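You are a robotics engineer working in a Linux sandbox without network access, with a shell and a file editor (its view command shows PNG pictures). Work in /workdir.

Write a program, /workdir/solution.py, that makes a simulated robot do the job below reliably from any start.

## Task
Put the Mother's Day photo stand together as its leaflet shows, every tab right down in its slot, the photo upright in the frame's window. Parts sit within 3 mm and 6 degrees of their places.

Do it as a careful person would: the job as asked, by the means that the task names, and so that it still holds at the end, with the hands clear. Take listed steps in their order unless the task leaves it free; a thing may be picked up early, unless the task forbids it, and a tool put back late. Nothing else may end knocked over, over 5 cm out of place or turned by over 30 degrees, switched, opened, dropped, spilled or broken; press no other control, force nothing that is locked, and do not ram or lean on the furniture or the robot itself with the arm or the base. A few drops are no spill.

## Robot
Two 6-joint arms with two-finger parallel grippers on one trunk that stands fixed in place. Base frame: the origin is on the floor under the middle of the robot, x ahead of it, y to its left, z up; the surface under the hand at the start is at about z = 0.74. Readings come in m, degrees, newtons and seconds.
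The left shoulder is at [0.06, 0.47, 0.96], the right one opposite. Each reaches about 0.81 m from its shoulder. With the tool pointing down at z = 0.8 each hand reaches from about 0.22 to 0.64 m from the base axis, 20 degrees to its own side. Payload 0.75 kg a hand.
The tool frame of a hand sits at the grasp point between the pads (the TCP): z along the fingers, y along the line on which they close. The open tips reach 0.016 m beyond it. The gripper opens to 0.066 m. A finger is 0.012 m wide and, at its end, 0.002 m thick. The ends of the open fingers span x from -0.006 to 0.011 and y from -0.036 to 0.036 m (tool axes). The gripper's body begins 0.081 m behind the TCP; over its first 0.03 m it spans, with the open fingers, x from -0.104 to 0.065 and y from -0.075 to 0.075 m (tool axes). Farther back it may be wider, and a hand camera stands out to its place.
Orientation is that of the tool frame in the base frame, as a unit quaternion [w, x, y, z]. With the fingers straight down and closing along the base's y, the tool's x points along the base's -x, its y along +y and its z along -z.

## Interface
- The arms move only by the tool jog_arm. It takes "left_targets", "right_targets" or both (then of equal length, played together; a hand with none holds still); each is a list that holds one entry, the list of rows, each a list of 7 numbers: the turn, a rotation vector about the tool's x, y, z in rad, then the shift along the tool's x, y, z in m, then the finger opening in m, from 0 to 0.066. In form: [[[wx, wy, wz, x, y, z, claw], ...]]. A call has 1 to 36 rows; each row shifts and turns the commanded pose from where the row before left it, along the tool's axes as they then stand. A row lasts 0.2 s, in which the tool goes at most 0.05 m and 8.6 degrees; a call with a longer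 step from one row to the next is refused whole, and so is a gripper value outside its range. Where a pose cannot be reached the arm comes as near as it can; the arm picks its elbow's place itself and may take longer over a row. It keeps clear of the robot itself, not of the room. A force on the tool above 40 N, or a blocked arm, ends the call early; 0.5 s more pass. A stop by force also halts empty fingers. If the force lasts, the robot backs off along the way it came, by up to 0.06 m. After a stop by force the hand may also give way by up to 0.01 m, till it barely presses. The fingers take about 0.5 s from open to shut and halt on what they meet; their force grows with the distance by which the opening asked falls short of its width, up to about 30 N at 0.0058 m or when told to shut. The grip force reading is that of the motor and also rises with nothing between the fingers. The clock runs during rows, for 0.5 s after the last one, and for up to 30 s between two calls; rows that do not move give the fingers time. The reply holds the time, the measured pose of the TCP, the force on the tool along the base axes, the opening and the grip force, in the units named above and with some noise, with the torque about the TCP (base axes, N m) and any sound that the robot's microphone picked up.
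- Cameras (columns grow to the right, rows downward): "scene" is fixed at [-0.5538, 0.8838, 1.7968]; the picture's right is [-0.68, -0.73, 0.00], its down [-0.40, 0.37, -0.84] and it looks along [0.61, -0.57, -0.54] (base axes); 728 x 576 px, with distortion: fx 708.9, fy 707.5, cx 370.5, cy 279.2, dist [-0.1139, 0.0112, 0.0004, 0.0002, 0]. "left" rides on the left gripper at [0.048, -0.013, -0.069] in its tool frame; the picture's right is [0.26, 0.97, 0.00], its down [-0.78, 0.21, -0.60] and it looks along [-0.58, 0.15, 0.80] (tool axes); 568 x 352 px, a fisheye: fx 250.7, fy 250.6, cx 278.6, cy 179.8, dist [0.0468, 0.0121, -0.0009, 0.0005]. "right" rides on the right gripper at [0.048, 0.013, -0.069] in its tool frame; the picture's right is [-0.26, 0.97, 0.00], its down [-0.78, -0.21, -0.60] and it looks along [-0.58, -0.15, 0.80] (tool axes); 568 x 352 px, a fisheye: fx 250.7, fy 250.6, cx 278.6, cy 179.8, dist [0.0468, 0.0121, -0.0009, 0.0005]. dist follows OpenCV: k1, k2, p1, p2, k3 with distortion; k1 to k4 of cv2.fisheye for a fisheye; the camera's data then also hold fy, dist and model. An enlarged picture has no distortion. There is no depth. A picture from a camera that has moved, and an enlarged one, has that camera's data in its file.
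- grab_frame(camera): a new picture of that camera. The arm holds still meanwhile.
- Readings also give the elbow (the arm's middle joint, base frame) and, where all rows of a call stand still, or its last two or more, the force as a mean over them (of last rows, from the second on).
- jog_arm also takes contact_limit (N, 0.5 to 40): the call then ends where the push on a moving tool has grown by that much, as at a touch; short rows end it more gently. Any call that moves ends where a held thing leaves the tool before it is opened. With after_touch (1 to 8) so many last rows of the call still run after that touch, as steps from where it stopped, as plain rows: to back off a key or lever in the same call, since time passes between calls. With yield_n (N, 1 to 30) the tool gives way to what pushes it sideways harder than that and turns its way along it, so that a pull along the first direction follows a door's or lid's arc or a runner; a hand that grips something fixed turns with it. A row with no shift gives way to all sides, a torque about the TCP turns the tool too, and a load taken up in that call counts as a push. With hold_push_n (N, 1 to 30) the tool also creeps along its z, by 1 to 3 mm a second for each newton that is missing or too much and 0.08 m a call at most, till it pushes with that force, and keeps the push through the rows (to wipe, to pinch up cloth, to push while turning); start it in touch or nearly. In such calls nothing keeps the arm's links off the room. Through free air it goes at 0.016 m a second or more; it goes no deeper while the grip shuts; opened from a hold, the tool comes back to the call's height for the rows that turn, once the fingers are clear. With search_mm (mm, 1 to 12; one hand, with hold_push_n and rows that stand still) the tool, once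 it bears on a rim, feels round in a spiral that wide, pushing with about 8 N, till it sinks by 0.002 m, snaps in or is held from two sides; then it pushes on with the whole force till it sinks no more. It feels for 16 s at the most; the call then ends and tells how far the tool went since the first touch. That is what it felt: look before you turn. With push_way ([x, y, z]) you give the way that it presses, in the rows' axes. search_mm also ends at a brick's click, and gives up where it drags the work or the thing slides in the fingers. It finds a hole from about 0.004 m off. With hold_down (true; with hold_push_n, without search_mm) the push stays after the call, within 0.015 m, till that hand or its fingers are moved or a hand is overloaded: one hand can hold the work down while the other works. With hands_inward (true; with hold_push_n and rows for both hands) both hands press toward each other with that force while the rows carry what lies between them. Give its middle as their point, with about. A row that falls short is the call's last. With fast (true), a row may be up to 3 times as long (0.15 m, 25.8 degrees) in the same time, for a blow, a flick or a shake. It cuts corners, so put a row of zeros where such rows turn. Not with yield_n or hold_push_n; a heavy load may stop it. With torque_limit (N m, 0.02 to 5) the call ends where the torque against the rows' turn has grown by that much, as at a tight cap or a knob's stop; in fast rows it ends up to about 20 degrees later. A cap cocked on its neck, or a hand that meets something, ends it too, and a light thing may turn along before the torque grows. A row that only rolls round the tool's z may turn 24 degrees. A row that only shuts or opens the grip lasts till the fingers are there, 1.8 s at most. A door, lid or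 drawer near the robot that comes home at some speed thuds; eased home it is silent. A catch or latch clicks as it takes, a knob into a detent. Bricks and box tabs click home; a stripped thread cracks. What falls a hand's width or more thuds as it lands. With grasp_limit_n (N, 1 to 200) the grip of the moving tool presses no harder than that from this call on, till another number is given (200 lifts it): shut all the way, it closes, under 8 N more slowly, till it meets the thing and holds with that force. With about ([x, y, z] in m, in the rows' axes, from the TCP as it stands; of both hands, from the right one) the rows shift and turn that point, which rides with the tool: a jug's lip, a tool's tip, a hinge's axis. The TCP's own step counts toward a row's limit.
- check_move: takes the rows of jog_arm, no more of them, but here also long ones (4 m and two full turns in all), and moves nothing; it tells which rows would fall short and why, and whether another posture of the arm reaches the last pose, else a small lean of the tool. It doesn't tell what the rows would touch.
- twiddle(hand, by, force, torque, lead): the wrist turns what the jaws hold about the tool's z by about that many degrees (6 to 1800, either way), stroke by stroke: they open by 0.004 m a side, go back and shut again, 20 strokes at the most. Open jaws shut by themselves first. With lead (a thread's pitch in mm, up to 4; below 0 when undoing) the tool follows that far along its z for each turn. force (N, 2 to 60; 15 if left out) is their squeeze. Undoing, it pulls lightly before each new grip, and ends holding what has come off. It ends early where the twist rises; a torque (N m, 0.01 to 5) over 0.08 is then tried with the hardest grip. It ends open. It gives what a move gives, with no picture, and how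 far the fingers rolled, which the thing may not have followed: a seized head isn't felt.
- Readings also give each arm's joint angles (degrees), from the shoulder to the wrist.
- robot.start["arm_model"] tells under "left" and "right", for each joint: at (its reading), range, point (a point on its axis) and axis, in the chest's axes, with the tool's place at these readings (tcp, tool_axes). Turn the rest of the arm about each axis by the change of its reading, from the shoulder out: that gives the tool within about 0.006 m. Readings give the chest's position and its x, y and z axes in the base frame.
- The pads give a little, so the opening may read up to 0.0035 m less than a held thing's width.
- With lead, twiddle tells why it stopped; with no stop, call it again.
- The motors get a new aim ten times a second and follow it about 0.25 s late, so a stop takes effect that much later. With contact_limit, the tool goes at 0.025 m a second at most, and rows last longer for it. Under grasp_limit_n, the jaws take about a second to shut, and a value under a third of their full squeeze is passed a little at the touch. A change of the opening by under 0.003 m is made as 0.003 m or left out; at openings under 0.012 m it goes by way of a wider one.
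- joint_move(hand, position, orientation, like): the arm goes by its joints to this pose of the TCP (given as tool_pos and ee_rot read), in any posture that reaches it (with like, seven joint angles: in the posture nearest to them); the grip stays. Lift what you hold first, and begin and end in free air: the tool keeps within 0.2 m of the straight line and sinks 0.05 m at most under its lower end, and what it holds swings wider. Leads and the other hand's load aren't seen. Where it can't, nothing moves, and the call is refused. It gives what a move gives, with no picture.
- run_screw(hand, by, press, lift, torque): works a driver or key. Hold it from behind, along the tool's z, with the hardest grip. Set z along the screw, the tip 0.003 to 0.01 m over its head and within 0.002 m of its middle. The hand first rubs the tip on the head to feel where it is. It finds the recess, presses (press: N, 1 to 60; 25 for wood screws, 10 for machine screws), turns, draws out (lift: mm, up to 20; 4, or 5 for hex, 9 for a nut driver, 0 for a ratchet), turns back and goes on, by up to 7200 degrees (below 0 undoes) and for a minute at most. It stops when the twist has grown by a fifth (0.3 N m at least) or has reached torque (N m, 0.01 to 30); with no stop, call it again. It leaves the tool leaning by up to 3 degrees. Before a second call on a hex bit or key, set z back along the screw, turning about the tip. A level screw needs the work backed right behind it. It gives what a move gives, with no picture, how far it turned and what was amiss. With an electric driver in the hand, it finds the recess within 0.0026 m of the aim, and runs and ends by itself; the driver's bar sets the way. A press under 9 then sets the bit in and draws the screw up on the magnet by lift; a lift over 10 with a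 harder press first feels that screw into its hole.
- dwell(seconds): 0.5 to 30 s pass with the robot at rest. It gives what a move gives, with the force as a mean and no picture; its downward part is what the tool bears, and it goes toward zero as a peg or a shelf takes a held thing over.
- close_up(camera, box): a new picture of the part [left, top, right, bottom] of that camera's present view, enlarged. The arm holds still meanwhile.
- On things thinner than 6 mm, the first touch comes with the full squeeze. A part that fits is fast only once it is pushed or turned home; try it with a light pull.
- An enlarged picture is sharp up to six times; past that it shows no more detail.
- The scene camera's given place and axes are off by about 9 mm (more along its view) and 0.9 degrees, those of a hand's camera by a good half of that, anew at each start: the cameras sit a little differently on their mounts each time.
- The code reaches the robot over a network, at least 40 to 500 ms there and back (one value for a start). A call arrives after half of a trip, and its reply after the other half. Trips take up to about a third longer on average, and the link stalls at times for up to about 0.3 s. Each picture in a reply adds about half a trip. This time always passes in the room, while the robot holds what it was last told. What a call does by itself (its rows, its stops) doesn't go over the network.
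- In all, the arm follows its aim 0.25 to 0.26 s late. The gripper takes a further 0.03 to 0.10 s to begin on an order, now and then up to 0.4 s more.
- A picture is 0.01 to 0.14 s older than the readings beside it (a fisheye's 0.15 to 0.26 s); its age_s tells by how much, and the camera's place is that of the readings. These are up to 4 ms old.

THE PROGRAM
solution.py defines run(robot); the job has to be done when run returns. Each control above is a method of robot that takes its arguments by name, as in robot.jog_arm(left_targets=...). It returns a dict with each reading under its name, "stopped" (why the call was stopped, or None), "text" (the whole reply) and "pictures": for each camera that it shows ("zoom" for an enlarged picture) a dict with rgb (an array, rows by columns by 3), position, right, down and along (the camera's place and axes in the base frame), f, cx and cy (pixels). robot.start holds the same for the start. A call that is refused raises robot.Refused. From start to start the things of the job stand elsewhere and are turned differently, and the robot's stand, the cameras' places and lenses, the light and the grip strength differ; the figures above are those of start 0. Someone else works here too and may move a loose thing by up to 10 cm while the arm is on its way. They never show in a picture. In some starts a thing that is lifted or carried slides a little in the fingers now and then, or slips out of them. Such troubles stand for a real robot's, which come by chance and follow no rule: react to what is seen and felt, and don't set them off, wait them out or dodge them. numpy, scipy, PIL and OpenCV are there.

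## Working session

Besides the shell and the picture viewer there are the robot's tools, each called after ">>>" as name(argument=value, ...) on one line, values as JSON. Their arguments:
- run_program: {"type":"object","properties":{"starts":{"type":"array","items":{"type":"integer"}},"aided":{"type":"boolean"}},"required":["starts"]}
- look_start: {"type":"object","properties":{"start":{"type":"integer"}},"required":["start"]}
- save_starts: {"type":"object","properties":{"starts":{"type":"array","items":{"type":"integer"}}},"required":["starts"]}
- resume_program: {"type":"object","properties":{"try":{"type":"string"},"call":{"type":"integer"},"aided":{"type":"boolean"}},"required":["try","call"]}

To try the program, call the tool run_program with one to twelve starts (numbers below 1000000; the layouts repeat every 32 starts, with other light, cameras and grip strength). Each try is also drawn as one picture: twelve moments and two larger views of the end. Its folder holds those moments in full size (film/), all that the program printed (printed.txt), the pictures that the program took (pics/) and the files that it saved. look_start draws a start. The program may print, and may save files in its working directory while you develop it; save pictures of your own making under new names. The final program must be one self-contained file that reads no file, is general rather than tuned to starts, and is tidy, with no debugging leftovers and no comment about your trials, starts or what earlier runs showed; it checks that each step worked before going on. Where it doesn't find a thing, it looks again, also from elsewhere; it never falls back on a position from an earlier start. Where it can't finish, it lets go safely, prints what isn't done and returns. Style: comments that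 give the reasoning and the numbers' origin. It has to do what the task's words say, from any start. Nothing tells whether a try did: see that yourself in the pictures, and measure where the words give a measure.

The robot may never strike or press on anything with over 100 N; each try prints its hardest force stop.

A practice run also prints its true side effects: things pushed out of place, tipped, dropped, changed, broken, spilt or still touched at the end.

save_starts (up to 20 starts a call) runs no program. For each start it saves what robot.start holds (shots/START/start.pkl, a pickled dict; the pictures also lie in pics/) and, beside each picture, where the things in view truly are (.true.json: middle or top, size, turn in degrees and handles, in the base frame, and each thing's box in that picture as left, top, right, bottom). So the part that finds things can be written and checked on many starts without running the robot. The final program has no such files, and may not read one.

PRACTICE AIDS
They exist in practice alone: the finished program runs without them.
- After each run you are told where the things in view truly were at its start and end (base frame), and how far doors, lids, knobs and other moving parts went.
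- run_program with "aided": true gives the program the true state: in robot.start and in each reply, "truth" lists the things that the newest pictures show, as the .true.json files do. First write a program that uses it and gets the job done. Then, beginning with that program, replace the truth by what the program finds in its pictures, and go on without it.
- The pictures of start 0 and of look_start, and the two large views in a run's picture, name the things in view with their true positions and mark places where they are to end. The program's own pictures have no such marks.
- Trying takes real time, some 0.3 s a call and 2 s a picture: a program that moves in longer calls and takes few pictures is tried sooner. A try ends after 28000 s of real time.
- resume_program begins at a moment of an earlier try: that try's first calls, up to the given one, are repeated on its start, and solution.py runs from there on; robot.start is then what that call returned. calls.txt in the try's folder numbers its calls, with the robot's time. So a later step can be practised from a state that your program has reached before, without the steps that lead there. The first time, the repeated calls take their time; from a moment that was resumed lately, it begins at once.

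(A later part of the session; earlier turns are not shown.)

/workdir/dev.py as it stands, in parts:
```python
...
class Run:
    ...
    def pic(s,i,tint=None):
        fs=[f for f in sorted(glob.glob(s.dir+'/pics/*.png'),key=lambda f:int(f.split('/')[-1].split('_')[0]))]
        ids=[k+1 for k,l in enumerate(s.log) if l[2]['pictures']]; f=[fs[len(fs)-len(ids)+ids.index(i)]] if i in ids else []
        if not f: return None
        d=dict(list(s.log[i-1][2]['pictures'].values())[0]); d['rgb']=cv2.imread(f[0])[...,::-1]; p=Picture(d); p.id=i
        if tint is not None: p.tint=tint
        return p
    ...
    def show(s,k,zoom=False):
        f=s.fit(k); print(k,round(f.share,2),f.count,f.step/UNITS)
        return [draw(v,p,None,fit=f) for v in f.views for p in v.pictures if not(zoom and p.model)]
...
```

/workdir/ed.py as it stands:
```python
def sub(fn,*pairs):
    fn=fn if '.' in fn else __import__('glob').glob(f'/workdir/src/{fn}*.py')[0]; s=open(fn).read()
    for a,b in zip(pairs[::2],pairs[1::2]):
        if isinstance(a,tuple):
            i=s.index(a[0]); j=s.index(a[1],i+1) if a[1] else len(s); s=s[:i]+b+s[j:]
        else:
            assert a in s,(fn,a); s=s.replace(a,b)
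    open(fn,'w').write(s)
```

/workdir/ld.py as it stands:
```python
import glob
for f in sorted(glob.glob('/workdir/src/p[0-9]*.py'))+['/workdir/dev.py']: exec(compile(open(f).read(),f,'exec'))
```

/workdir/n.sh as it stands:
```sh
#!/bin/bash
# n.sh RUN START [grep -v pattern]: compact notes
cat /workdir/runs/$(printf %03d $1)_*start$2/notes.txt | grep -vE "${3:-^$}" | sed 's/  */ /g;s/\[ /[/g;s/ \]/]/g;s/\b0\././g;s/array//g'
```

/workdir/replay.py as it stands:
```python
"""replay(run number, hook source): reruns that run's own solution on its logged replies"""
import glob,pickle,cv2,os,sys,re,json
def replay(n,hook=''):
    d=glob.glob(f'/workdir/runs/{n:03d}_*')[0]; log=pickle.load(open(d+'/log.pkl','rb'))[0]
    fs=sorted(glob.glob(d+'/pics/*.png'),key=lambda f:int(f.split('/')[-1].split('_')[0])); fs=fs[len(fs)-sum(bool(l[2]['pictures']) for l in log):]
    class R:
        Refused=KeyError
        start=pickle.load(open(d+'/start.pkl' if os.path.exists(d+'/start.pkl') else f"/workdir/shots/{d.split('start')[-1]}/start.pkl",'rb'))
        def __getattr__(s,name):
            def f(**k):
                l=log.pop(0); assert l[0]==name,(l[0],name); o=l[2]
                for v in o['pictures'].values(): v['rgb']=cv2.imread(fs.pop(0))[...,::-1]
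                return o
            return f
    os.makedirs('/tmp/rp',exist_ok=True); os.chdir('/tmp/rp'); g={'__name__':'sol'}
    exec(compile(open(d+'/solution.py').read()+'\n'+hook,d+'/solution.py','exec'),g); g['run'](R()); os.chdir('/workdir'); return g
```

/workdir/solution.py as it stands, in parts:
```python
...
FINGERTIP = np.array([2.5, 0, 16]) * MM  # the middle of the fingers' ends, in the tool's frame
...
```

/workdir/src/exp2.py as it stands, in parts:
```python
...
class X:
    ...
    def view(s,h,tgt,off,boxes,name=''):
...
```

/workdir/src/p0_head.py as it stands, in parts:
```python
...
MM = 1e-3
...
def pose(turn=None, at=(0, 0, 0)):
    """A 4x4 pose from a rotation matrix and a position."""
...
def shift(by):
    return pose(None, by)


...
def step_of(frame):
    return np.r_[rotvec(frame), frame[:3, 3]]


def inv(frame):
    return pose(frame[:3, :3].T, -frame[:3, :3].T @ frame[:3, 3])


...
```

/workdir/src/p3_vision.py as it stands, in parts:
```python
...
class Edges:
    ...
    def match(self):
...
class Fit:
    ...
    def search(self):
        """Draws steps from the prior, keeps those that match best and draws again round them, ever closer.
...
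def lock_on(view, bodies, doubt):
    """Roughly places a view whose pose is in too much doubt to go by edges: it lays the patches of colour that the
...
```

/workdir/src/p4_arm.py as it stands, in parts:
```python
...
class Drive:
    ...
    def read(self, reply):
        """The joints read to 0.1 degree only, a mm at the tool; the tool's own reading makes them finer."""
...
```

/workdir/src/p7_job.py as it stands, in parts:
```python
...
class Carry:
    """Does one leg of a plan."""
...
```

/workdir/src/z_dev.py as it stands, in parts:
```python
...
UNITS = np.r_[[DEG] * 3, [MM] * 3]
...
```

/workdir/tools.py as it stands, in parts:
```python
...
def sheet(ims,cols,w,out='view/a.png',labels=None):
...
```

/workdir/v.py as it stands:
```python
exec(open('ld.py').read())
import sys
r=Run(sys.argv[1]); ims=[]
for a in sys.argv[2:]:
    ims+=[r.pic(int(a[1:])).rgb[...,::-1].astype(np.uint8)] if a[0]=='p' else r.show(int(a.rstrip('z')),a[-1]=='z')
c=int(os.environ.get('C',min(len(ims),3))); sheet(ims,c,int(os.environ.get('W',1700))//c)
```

```bash
cd /workdir && cat > pk.py <<'E'
import re,sys,glob,numpy as np
def pecks(pat):
    out=[]
    for d in sorted(glob.glob(f'/workdir/runs/{pat}*')):
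        name=None
        for l in open(d+'/notes.txt'):
            if ' PLAN ' in l: name=re.search(r'PLAN (\D+) ',l).group(1)
            elif ' peck ' in l:
                v=[np.array(x.split(),float) for x in re.findall(r'\[([^\]]*)\]',l)]; out.append([d.split('start')[1],name,v[-2],False,int(v[0][0])])
            elif ' IN ' in l and out: out[-1][3]=True
    return out
if __name__=='__main__':
    P=pecks(sys.argv[1]); keys=list(dict.fromkeys((p[1],p[0]) for p in P)); keys.sort(key=lambda k:k[0])
    for n,s in keys:
        q=[p for p in P if p[0]==s and p[1]==n]; ax=1 if n=='strut' else 0
        print(n,s,' '.join(('*' if p[3] else '')+f'{p[2][3+ax]:.1f}'+(f',{p[2][4-ax]:.1f}' if n in('hat','planter') or 'rose' in n or abs(p[2][4-ax])>1.3 else '')+('^' if p[2][5]>-.5 else '') for p in sorted(q,key=lambda p:p[2][3+ax])))
E
python3 pk.py 018; C=4 W=1800 python3 v.py 18.0 46 76
```

```text
dress form 14 -0.2^ *-0.1,1.6 0.2^ 0.3^ 0.4^ 1.4^
dress form 20 *-0.5 0.9^ 1.4,1.8^ 1.4^ 1.7^ 1.9^
dress form 30 -0.4 -0.2 0.3 *0.5 0.6,1.4^
dress form 7 *0.4,1.8 0.5^ 1.9^ 1.9^
frame 14 -1.1^ -0.8,-2.2^ -0.5,-2.1^ -0.4,-2.2^ -0.3,-2.1^ -0.2,-1.8^ -0.1,-1.7^ 0.0^ *0.0 0.9^
frame 20 *0.1
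frame 30 -0.5,-2.0^ *-0.1
frame 7 *-1.0,-2.5 -0.8^ -0.5^ 0.3,-3.6^ 0.3^ 0.7^
hat 14 -1.1,0.6 0.2,0.8 0.4,-0.2 0.4,0.4 0.7,0.5 0.7,-0.3 0.8,-0.1 0.8,0.3 0.8,-0.1 0.8,-0.3 0.9,0.1 0.9,-0.2 1.0,0.4 1.0,-1.0 1.1,-0.1 1.1,-0.8 1.2,0.3 1.3,0.3 1.3,0.6 1.9,0.3
hat 20 *0.2,-0.2
hat 30 *-0.2,-0.4 0.1,-0.6
hat 7 *-0.7,0.1 0.1,1.5
heart crest 14 *-0.5
heart crest 20 *-0.5
heart crest 30 *-0.6
heart crest 7 -1.1^ -1.0,-1.7^ *-0.3
left letter M 20 *0.3 1.0,2.7 1.7,3.5^
left letter M 30 *-0.3 0.8 1.2
left letter M 7 *-0.2 4.3^
letter O 20 *-0.1
letter O 30 *-0.7
letter O 7 *0.6
photo 14 *-0.5
photo 20 *-0.5
photo 30 -2.9,-3.1^ *-0.6
photo 7 *-0.6 1.0^
planter 20 -4.3,0.1^ -2.8,0.9^ -1.9,-0.2^ -1.6,-0.3^ -1.6,-1.2^ -1.5,-1.2^ -1.4,-1.3^ -1.3,-0.6^ -1.3,-0.4^ -1.2,-0.9^ -1.2,-0.1^ -1.1,-0.8^ -1.0,-1.2^ -0.9,-0.3^ -0.8,-0.6^ -0.8,-1.1^ -0.8,-1.3^ -0.7,-0.2^ -0.5,-0.4^ -0.1,-1.7^
planter 30 0.1,0.9^ 0.6,0.9^ *0.7,0.9 0.7,0.9^ 0.8,1.2^ 0.8,0.6^ 1.4,0.8^ 1.5,0.5^
planter 7 -0.3,3.6 -0.1,1.1 *0.2,2.2 0.6,3.6^ 0.6,3.2^ 1.0,6.4^ 2.6,4.0^
right letter M 20 *-0.0
right letter M 30 *-0.8
right letter M 7 *0.1 0.4,2.1^
strut 0 -1.4 -1.3 -0.8 -0.7 -0.6 -0.2 -0.0 0.2^ 0.4 0.4 0.5^ 0.6^ 0.8,1.6^ 0.8 0.8^ 1.0 1.1 1.1 1.3^ 1.5
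strut 14 -0.8 *-0.3
strut 2 -1.3 -1.1 -1.0 -1.0 -0.2 0.1 0.1 0.4 0.5,1.4 0.5 0.5 0.6 0.6 0.8 0.9 1.2 1.2 1.4 1.5 1.6
strut 20 -1.4^ *0.3
strut 30 *0.0
strut 7 *0.2 2.3^ 2.4^ 2.6^
46 0.9 245 [-0.19 -0.35  0.7   1.61  1.   -1.03]
76 0.87 175 [-0.01  0.   -0.22 -0.67  0.68  0.14]
```

View /workdir/view/a.png

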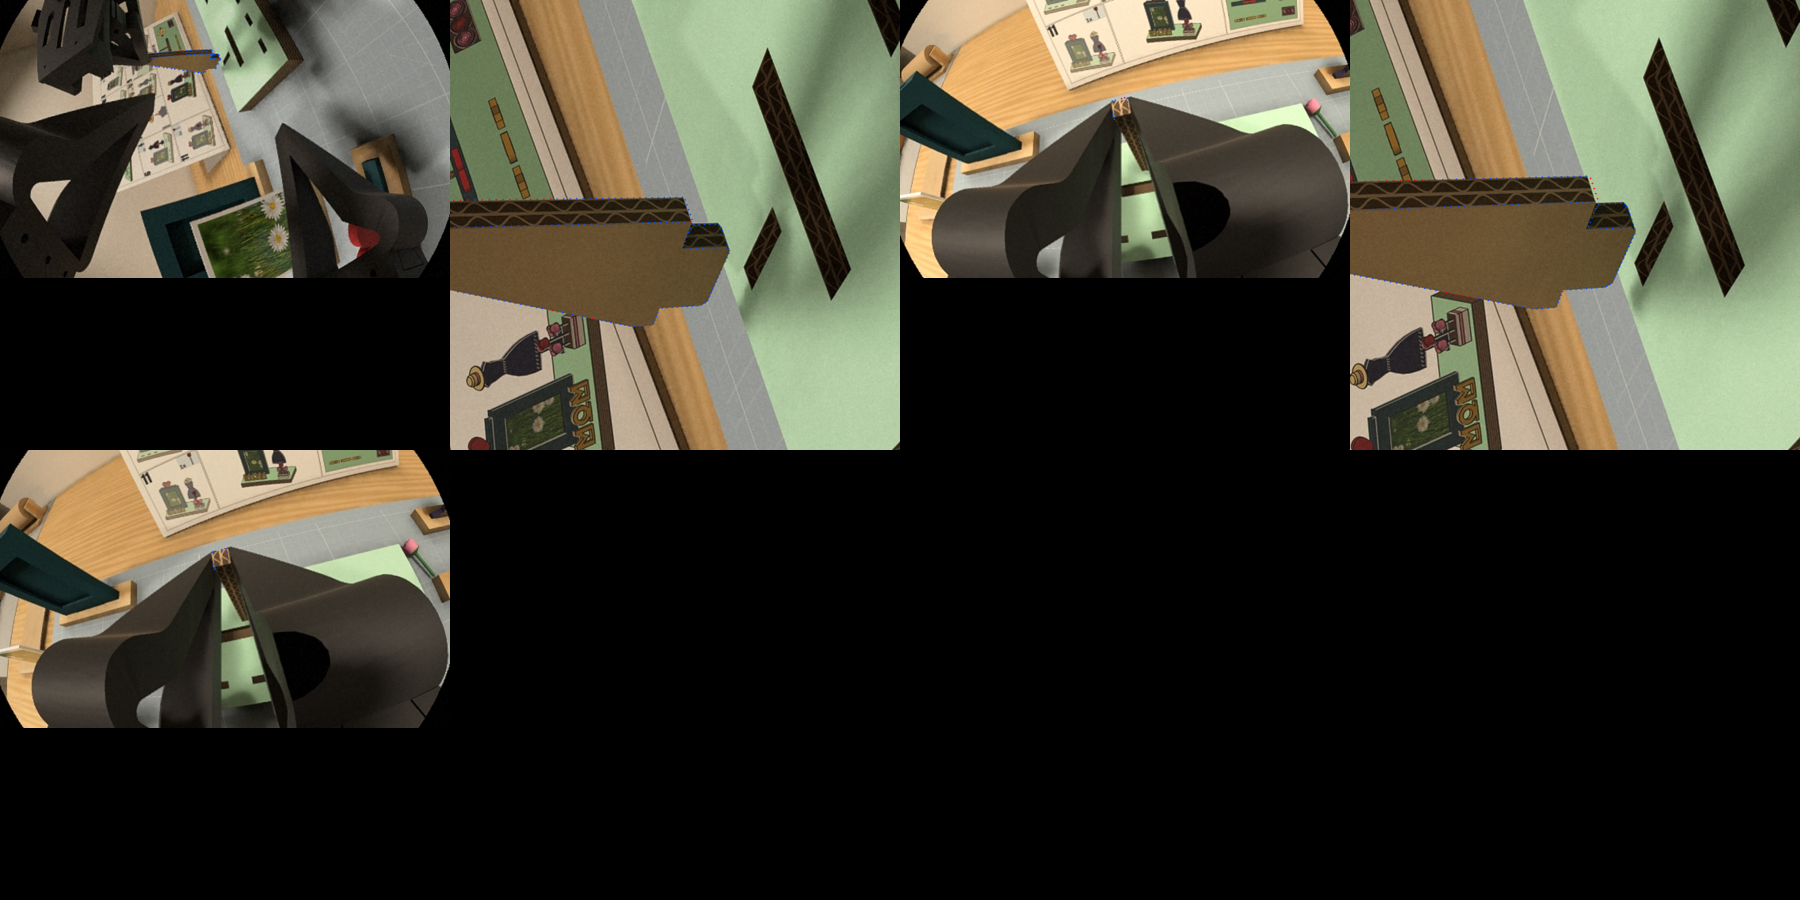

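```bash
cd /workdir && python3 - <<'E'
from ed import sub
sub('replay.py',"d=glob.glob(f'/workdir/runs/{n:03d}_*')[0];","n,_,st=str(n).partition('.'); d=glob.glob(f'/workdir/runs/{int(n):03d}_*start{st}')[0];")
E
cat > a.py <<'E'
from replay import *
hook='''
_s=Carry.sight
CNT={}
def _sight(s):
    r=_s(s); k=s.part.name; CNT[k]=CNT.get(k,0)+1
    if s.arm.held and CNT[k] in (1,2,5,12,19):
        nom=inv(s.leg.start.turn@s.leg.grip.tool); d=inv(shift(FINGERTIP))@s.arm.hold@inv(nom)@shift(FINGERTIP)
        v=s.view.pose[:3,3]-s.socket.pose()[:3,3]
        print(k[:6],CNT[k],step_of(d)/UNITS,'sight',(v/MM).round() if CNT[k]==1 else '','base',(step_of(s.bench.base.pose)/UNITS)[2:5])
    return r
Carry.sight=_sight
'''
replay(sys.argv[1],hook)
E
export OMP_NUM_THREADS=1; python3 a.py 18.0 > /tmp/o1 & python3 a.py 18.2 > /tmp/o2; wait;  python3 a.py 18.14 > /tmp/o3 & python3 a.py 18.20 >/tmp/o4; wait; cat /tmp/o[1-4] | grep sight | sed 's/  */ /g;s/\[ /[/g;s/ \]/]/g;s/\b0\././g'
```

```text
strut 1 [.41 -.12 -.6 -1.44 -.01 1.61] sight [-190. 145. 121.] base [.08 .35 .6]
strut 2 [.15 -.13 -1.05 -1.39 .17 1.7] sight base [.07 .43 .85]
strut 5 [.81 .51 -1.83 -2.11 .46 3.47] sight base [.06 .3 1.09]
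strut 12 [.72 .14 -1.45 -1.9 .66 2.95] sight base [.03 .33 1.25]
strut 19 [.7 .16 -1.61 -2.29 -.08 2.6] sight base [-.04 .34 2.02]
strut 1 [.01 -.22 .09 -.37 .2 .67] sight [-190. 144. 120.] base [. .14 .65]
strut 2 [.17 -.45 .05 -.42 .84 1.15] sight base [-.01 .27 .68]
strut 5 [.07 .18 -.82 -1.44 .14 .96] sight base [-. .29 .98]
strut 12 [.25 .08 -1.07 -1.58 .7 1.86] sight base [-.02 -.02 1.5]
strut 19 [.31 -. -1.04 -1.75 .76 1.86] sight base [-.09 -.13 1.94]
strut 1 [-.31 -1.41 -1.58 -2.22 .1 .57] sight [-292. -6. 119.] base [-.28 .75 .63]
strut 2 [-.26 -2.64 -.41 -2.33 .72 .08] sight base [-.23 .78 .48]
frame 1 [.25 -.03 .45 .18 .49 -.8] sight [-62. -130. 42.] base [.07 .11 -1.01]
frame 2 [.23 -.07 .51 .36 .35 -.72] sight base [.01 .13 -1.03]
frame 5 [.09 -.5 .44 .17 .43 -.53] sight base [.01 .05 -1.29]
photo 1 [-.02 .37 .37 -.12 .33 -.93] sight [-37. -192. 78.] base [-.3 .99 -2.43]
photo 2 [-.17 .59 .51 -.8 .34 -1.34] sight base [-.45 1.12 -2.43]
heart 1 [.51 -.21 .52 -.84 .07 -.01] sight [40. -150. 52.] base [-.36 1.2 -2.05]
heart 2 [.53 -.24 .88 -1.7 -.3 -.38] sight base [-.4 1.07 -2.42]
dress 1 [-.39 -.2 .22 .03 .64 -1.47] sight [-106. 162. 45.] base [-.29 1.26 -6.36]
dress 2 [.08 -.49 .41 .2 .19 -1.37] sight base [.24 1.75 -4.96]
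dress 5 [.84 .14 .43 1.05 -.29 -1.03] sight base [.32 1.96 -4.78]
hat 1 [1.02 -.4 .3 -1.5 1.72 -.08] sight [-126. 89. 38.] base [-.08 1.6 -1.46]
hat 2 [1.43 -.5 .54 -1.39 2.01 -.02] sight base [-.12 1.69 -1.62]
hat 5 [1.54 -.41 .6 -1.58 2.25 .11] sight base [-.11 1.66 -1.35]
hat 12 [1.5 -.85 .56 -1.54 2.14 .24] sight base [-.09 1.75 -1.28]
hat 19 [1.49 -.72 .56 -1.43 2.34 .55] sight base [-.06 1.75 -1.14]
strut 1 [.06 -.28 .1 -1.96 -.91 1.42] sight [-205. 107. 103.] base [-.71 1.47 -.33]
strut 2 [.01 -.04 .16 -2.05 -.48 1.45] sight base [-.71 1.65 -.29]
frame 1 [-.07 -.48 .03 -1.01 .32 .04] sight [-55. -275. 60.] base [.09 -.46 .12]
frame 2 [-.16 -.53 . -.89 .12 -.11] sight base [-.05 .15 1.27]
photo 1 [.24 .15 .17 .31 .26 -1.26] sight [-49. -138. 115.] base [.02 .24 .86]
photo 2 [.24 -.03 .23 .95 .16 -1.17] sight base [-.02 .3 .88]
heart 1 [.09 -.17 -. -.21 .03 -.99] sight [-49. -98. 86.] base [-.17 .02 .16]
heart 2 [.55 .31 -.32 -.25 -.16 -.54] sight base [-.17 .02 .16]
dress 1 [.24 -.32 -.05 .06 .22 -.13] sight [-106. 165. 45.] base [-.02 .42 -6.67]
dress 2 [.35 .02 .44 -.41 .22 -.34] sight base [.57 .68 -1.77]
dress 5 [-.35 -.64 .32 -.97 .82 -.83] sight base [.59 .87 -1.37]
hat 1 [-1.71 .73 .48 3.05 -1.43 .18] sight [-98. 206. 76.] base [.11 .87 1.6]
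hat 2 [-2.3 .77 .73 2.91 -1.66 -.15] sight base [.08 .89 1.36]
letter 1 [.37 -.08 .13 .69 -.83 .47] sight [27. 153. 98.] base [.03 .12 1.04]
letter 2 [.25 -1.51 .81 -.68 -1. 1.62] sight base [.24 .32 .75]
left l 1 [.99 -.1 .61 .61 -.66 -.36] sight [9. 154. 77.] base [.25 1.43 2.36]
left l 2 [3.27 -.08 1.86 .62 -.17 -.32] sight base [.17 1.77 2.59]
right 1 [.23 1.37 .28 5.15 .05 -.37] sight [-67. 183. 150.] base [-.27 2.45 2.62]
right 2 [-.43 1.81 -.12 5.72 .26 -1.83] sight base [-.28 2.52 2.93]
plante 1 [.77 .29 -.13 -.33 -.01 -.23] sight [-48. 163. 61.] base [-.31 2.38 -.22]
plante 2 [.76 .07 -.38 -.71 .32 -.34] sight base [-.38 2.56 .03]
plante 5 [.85 -2.31 .09 -.95 .41 -.89] sight base [-.34 2.69 .12]
plante 12 [.39 -14.05 .54 -1.37 .21 -2.06] sight base [-.26 3.12 .15]
plante 19 [.02 -25.19 .67 -1.52 .11 -2.82] sight base [-.08 3.93 .58]
```

```bash
cd /workdir
f(){ ./n.sh 18 $1 'fit' | awk "/PLAN $2/{p=1} p&&/checkpoint/{exit} p" | grep -vE 'pick|lifted|seen' | sed 's/^\[[0-9]*\] //' | head -$3; }; f 14 frame 10; f 20 dress 10; f 30 planter 14; f 7 planter 20; f 7 hat 12; f 20 hat 8; ./n.sh 18 7 'cam|base' | grep -A6 'IN hat';  ./n.sh 18 30 'cam|base' | grep -A5 'IN planter'; ./n.sh 18 7 'cam|base' | grep -A5 'IN planter'; ./n.sh 18 14 | grep -A16 'PLAN dress' | grep fit
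```

```text
PLAN frame .51 [('left', .0105, ([. , -.79, -.61]))]
shut 9.20 10.50 [-.6 -.03 -.22 -.41 1.33 1.49]
near [1.78 -.37 3.83] peck [1.17 -.24 -.19 -.19 -1.77 .16] [-2.2 2.6 2.6]
near [-1.4 1.07 2.83] peck [1.05 .11 -.34 -.81 -2.23 .27] [2.3 .4 3.7]
near [-1.35 .09 4.11] peck [.94 -.14 -.13 -.37 -2.24 .26] [-1.6 1.6 2.2]
near [-1.01 -.04 3.12] peck [1.11 -.18 -.34 -.34 -2.08 .14] [1. -.2 2.3]
near [-1.82 .91 3.29] peck [1.32 .08 -.04 .01 -.81 -.29] [-1.5 2. 2.9]
near [-.53 .96 3.84] peck [1.31 -.23 -.01 .88 -.95 -.42] [.2 1.7 3.4]
near [-.64 .35 3.35] peck [1.24 .35 .13 -1.15 -1.06 .18] [-.6 -.2 4.]
near [.06 -.15 3.08] peck [1.17 -.09 -.18 -.08 -1.66 .1] [.4 1.9 4.1]
PLAN dress form .48 [('right', .0067, ([. , .71, -.71]))]
shut 5.70 6.70 [-.1 .14 .15 .02 .01 .32]
near [.59 -.9 2.61] peck [.06 -.01 -.05 1.85 -.36 .11] [-1.3 -1.9 5.1]
near [-1.03 -.64 3.31] peck [.15 -.17 -.04 .95 .37 -.13] [-.3 -1.1 4.5]
near [.19 -.25 4.38] peck [.4 -.08 -.25 1.68 .24 -.05] [-1.9 -1.4 4.1]
near [.32 .86 2.7] peck [.32 -.18 -.05 1.43 1.76 -.11] [-.4 .8 4.7]
near [.13 .33 3.95] peck [-.01 -.19 -.15 1.43 -.05 -.39] [-.9 -1.5 4.2]
near [-.7 .41 2.35] peck [.24 .16 -.05 -.51 1.12 -1.64] [-1.7 -.2 2.5]
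sink [.06 .09 -.27 -.08 1.37 -4.73] [.7 .3 1.8]
sink [.15 .13 -.28 .32 1.71 -13.38] [-1.6 -1.7 5.5]
PLAN planter .43 [('right', .024, ([. , .5 , -.87]))]
shut 23.10 24.00 [.08 .45 .05 1.81 .32 -.49]
near [1.09 1.46 5.95] peck [1.71 -.13 -.25 .69 .86 .93] [-2. -.7 4.9]
near [.92 .45 5.67] peck [1.7 -.17 -.04 .56 .94 -.15] [-.5 .9 4.]
near [-1.33 .71 4.86] peck [1.87 -.24 -.12 1.45 .83 .69] [-7.2 -3.1 5.3]
near [1.22 .33 4.65] peck [1.68 -.11 -.23 .81 .57 .23] [-1.4 -.4 5.]
near [.04 -.5 3.64] peck [1.69 .01 -.3 1.54 .48 .67] [-5.5 -2.9 4.6]
near [-.72 -1.55 4.64] peck [1.51 -.16 -.19 .08 .91 -.45] [-4. -2.3 2.9]
near [-.31 .69 4.55] peck [1.68 -.23 -.19 .8 1.19 .55] [-5.8 -2.5 4.1]
near [.04 .25 3.6] peck [1.77 -.09 -.13 .66 .94 -.81] [.2 -.3 3.7]
sink [.15 .05 -.1 .58 1.44 -3.62] [-4.9 -2.8 1.4]
sink [-.05 -.14 .26 1.41 2.28 -5.74] [-3.1 -2.1 1.1]
sink [.34 -.44 .2 2.63 3.66 -6.57] [-2.9 -4.3 7.8]
IN planter 8
PLAN planter .46 [('right', .024, ([. , .5 , -.87]))]
shut 23.20 24.00 [.13 .03 -.05 -.38 .38 3.2]
near [2.32 3.05 9.13] peck [2.78 -.42 -.36 2.64 4. 8.19] [.4 .8 16.]
near [.09 1.3 9.05] peck [2.79 -.03 -.43 .62 3.64 8.01] [-2. -2.2 22.8]
near [-.42 .38 8.69] peck [2.61 -.3 .32 .99 6.44 5.58] [-7. -1.9 15.]
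near [-.08 1.67 3.91] peck [2.37 -.09 -.22 .63 3.18 2.97] [-.8 2.4 12.8]
near [-.96 -1.3 2.47] peck [2.09 -.02 .12 -.31 3.58 -.82] [-3.7 -1.4 9.2]
sink [.69 .33 -.17 .47 4.55 -2.77] [-6. -8.3 15.3]
sink [.5 .37 -.38 .91 5.17 -3.14] [-7.7 -8.5 16.4]
near [-.44 -2.15 -.19] peck [1.81 .14 -.07 -.06 1.05 -1.77] [-3.2 -2.5 7.6]
sink [.54 .6 .07 -. 3.12 -3.34] [-6.7 -6.9 13.6]
sink [.76 .09 -.19 .74 3.8 -3.82] [-.9 -3.7 13.3]
near [-.97 -1.58 2.57] peck [1.74 -.01 .19 .25 2.16 -3.01] [-3.9 -3.1 6.2]
sink [.5 .54 -.22 .2 4.08 -5.2] [-6.3 -4.6 13.7]
sink [.53 .15 .2 .6 4.99 -6.29] [-8.7 -8.6 15.5]
sink [.56 .12 .23 .9 5.5 -6.38] [-8.9 -8.6 15.8]
IN planter 7
PLAN hat .20 [('right', .021, ([.26, . , -.97]))]
shut 18.30 21.00 [-.03 -.37 -.35 -1.14 .35 1.56]
near [.44 -.13 1.55] peck [.25 .08 .01 .05 1.53 -.85] [3.4 3. 9.7]
sink [.25 .11 .05 -.36 1.33 -.85] [-.7 -1.4 8.6]
near [.28 .36 4.64] peck [.04 -.02 .01 -.69 .08 -2.26] [2. 1. 2.7]
sink [-.03 .09 -.08 -.43 -1.11 -5.04] [6.2 5.2 .1]
sink [.04 .36 -.17 .39 .5 -10.32] [1.5 2.1 3.8]
IN hat 2
PLAN hat .29 [('right', .021, ([.38, . , -.92]))]
shut 18.80 21.00 [.32 -.56 .1 -2.56 -.83 .61]
near [.25 -.03 3.61] peck [-.08 .07 .18 .16 -.19 -3.67] [1.3 .2 1.9]
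sink [-.12 .1 .24 -.39 -.74 -7.16] [1.3 -.2 1.8]
sink [.06 -.11 -.29 .07 -.33 -10.34] [.7 1. 3.9]
IN hat 1
[287] IN hat 2
[289] fit227 dress form .73 223 [-.06 -.2 -.1 .22 -.11 -.24]
[289] fit228 hat .68 245 [.37 .19 . .37 -.26 -.22]
[289] seen True [-.35 .79 -.05 .75 1.29 -10.3]
[293] fit233 dress form .75 182 [-.06 .04 -.71 .14 -. .15]
[293] fit234 hat .20 292 [.16 .09 . -1.09 -.33 3.59]
[293] seen False [. . . . -. -10.]
[408] IN planter 8
[410] fit304 planter .95 346 [-.37 .26 -.22 -.3 -.06 -.18]
[410] seen True [-.03 -.18 -.09 .25 .38 -6.76]
[414] fit309 planter .96 358 [-.05 -.04 -.27 -.03 .55 1.23]
[414] seen True [-.05 -.04 -.27 -.02 .54 -6.77]
[414] checkpoint 33.09
[450] IN planter 7
[452] fit341 planter .13 294 [.26 -2.65 -1.02 .33 -.06 1.14]
[452] seen False [.57 .12 .23 .46 2.67 -6.39]
[456] fit346 planter .12 316 [-.37 -1.3 .12 .25 2.89 3.67]
[456] seen False [. . . . . -8.]
[456] checkpoint 36.56
[219] fit167 cam .96 164 [-.02 .02 .03 .05 -.11 -.04]
[219] fit168 dress form .92 119 [.02 .07 .13 .01 .01 .03]
[229] fit169 cam .93 54 [-.03 .01 -. .01 .09 .15]
[231] fit170 cam 1.00 28 [-.02 -. -.02 .01 -.02 .]
[231] fit171 base .61 249 [-. -. .04 .39 -4.15 .]
[231] fit172 cam .78 295 [-.15 .06 .06 .06 -.22 -.53]
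[231] fit173 cam .92 52 [-.01 . -.02 -.02 .01 -.02]
[231] fit174 dress form .81 364 [-.02 .13 -.52 .05 -.65 -.08]
[236] fit175 cam 1.00 28 [. .04 -.01 .18 -.04 -.03]
```

```bash
cd /workdir && python3 - <<'E'
exec(open('/workdir/ld.py').read())
import re
ims=[]
for n in ('18.7','18.30','18.20','18.14','18.0','18.2'):
    r=Run(n)
    for i,l in enumerate(r.log):
        t=[x for x in l[2]['text'].split('\n') if not re.match(r'(t:|left_|right_|chest|left joints|right joints)',x)]
        if t and l[0]=='jog_arm': print(n,i+1,t)
    if n in('18.7','18.30'):
        print({k:v for k,v in r.log[-1][2].items() if 'right_' in k and ('force' in k or 'width' in k)})
        ims.append(cv2.imread(r.dir+'/film.png')[600:,640:]); ims+=r.show(348 if n=='18.7' else 311)
r=Run('18.7')
ims+=[r.pic(i).rgb[...,::-1].astype(np.uint8) for i in (288,289,292,293)]
sheet(ims,4,480)
E
```

```text
18.7 291 ['heard: thud']
{'right_ft_force': [-1.3, 0.1, 1.3], 'right_mean force': [-2.1, 0.51, 1.7], 'right_width': 0.009, 'right_grip_force': 11.8}
348 0.46 48 [ 0.03  0.    0.46 -0.21  0.07 -0.  ]
{'right_ft_force': [-0.9, -0.4, 4.8], 'right_mean force': [0.5, -0.1, 2.74], 'right_width': 0.0088, 'right_grip_force': 12.1}
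311 0.19 53 [ 0.17 -0.08 -2.79  0.95  0.1  -0.  ]
```

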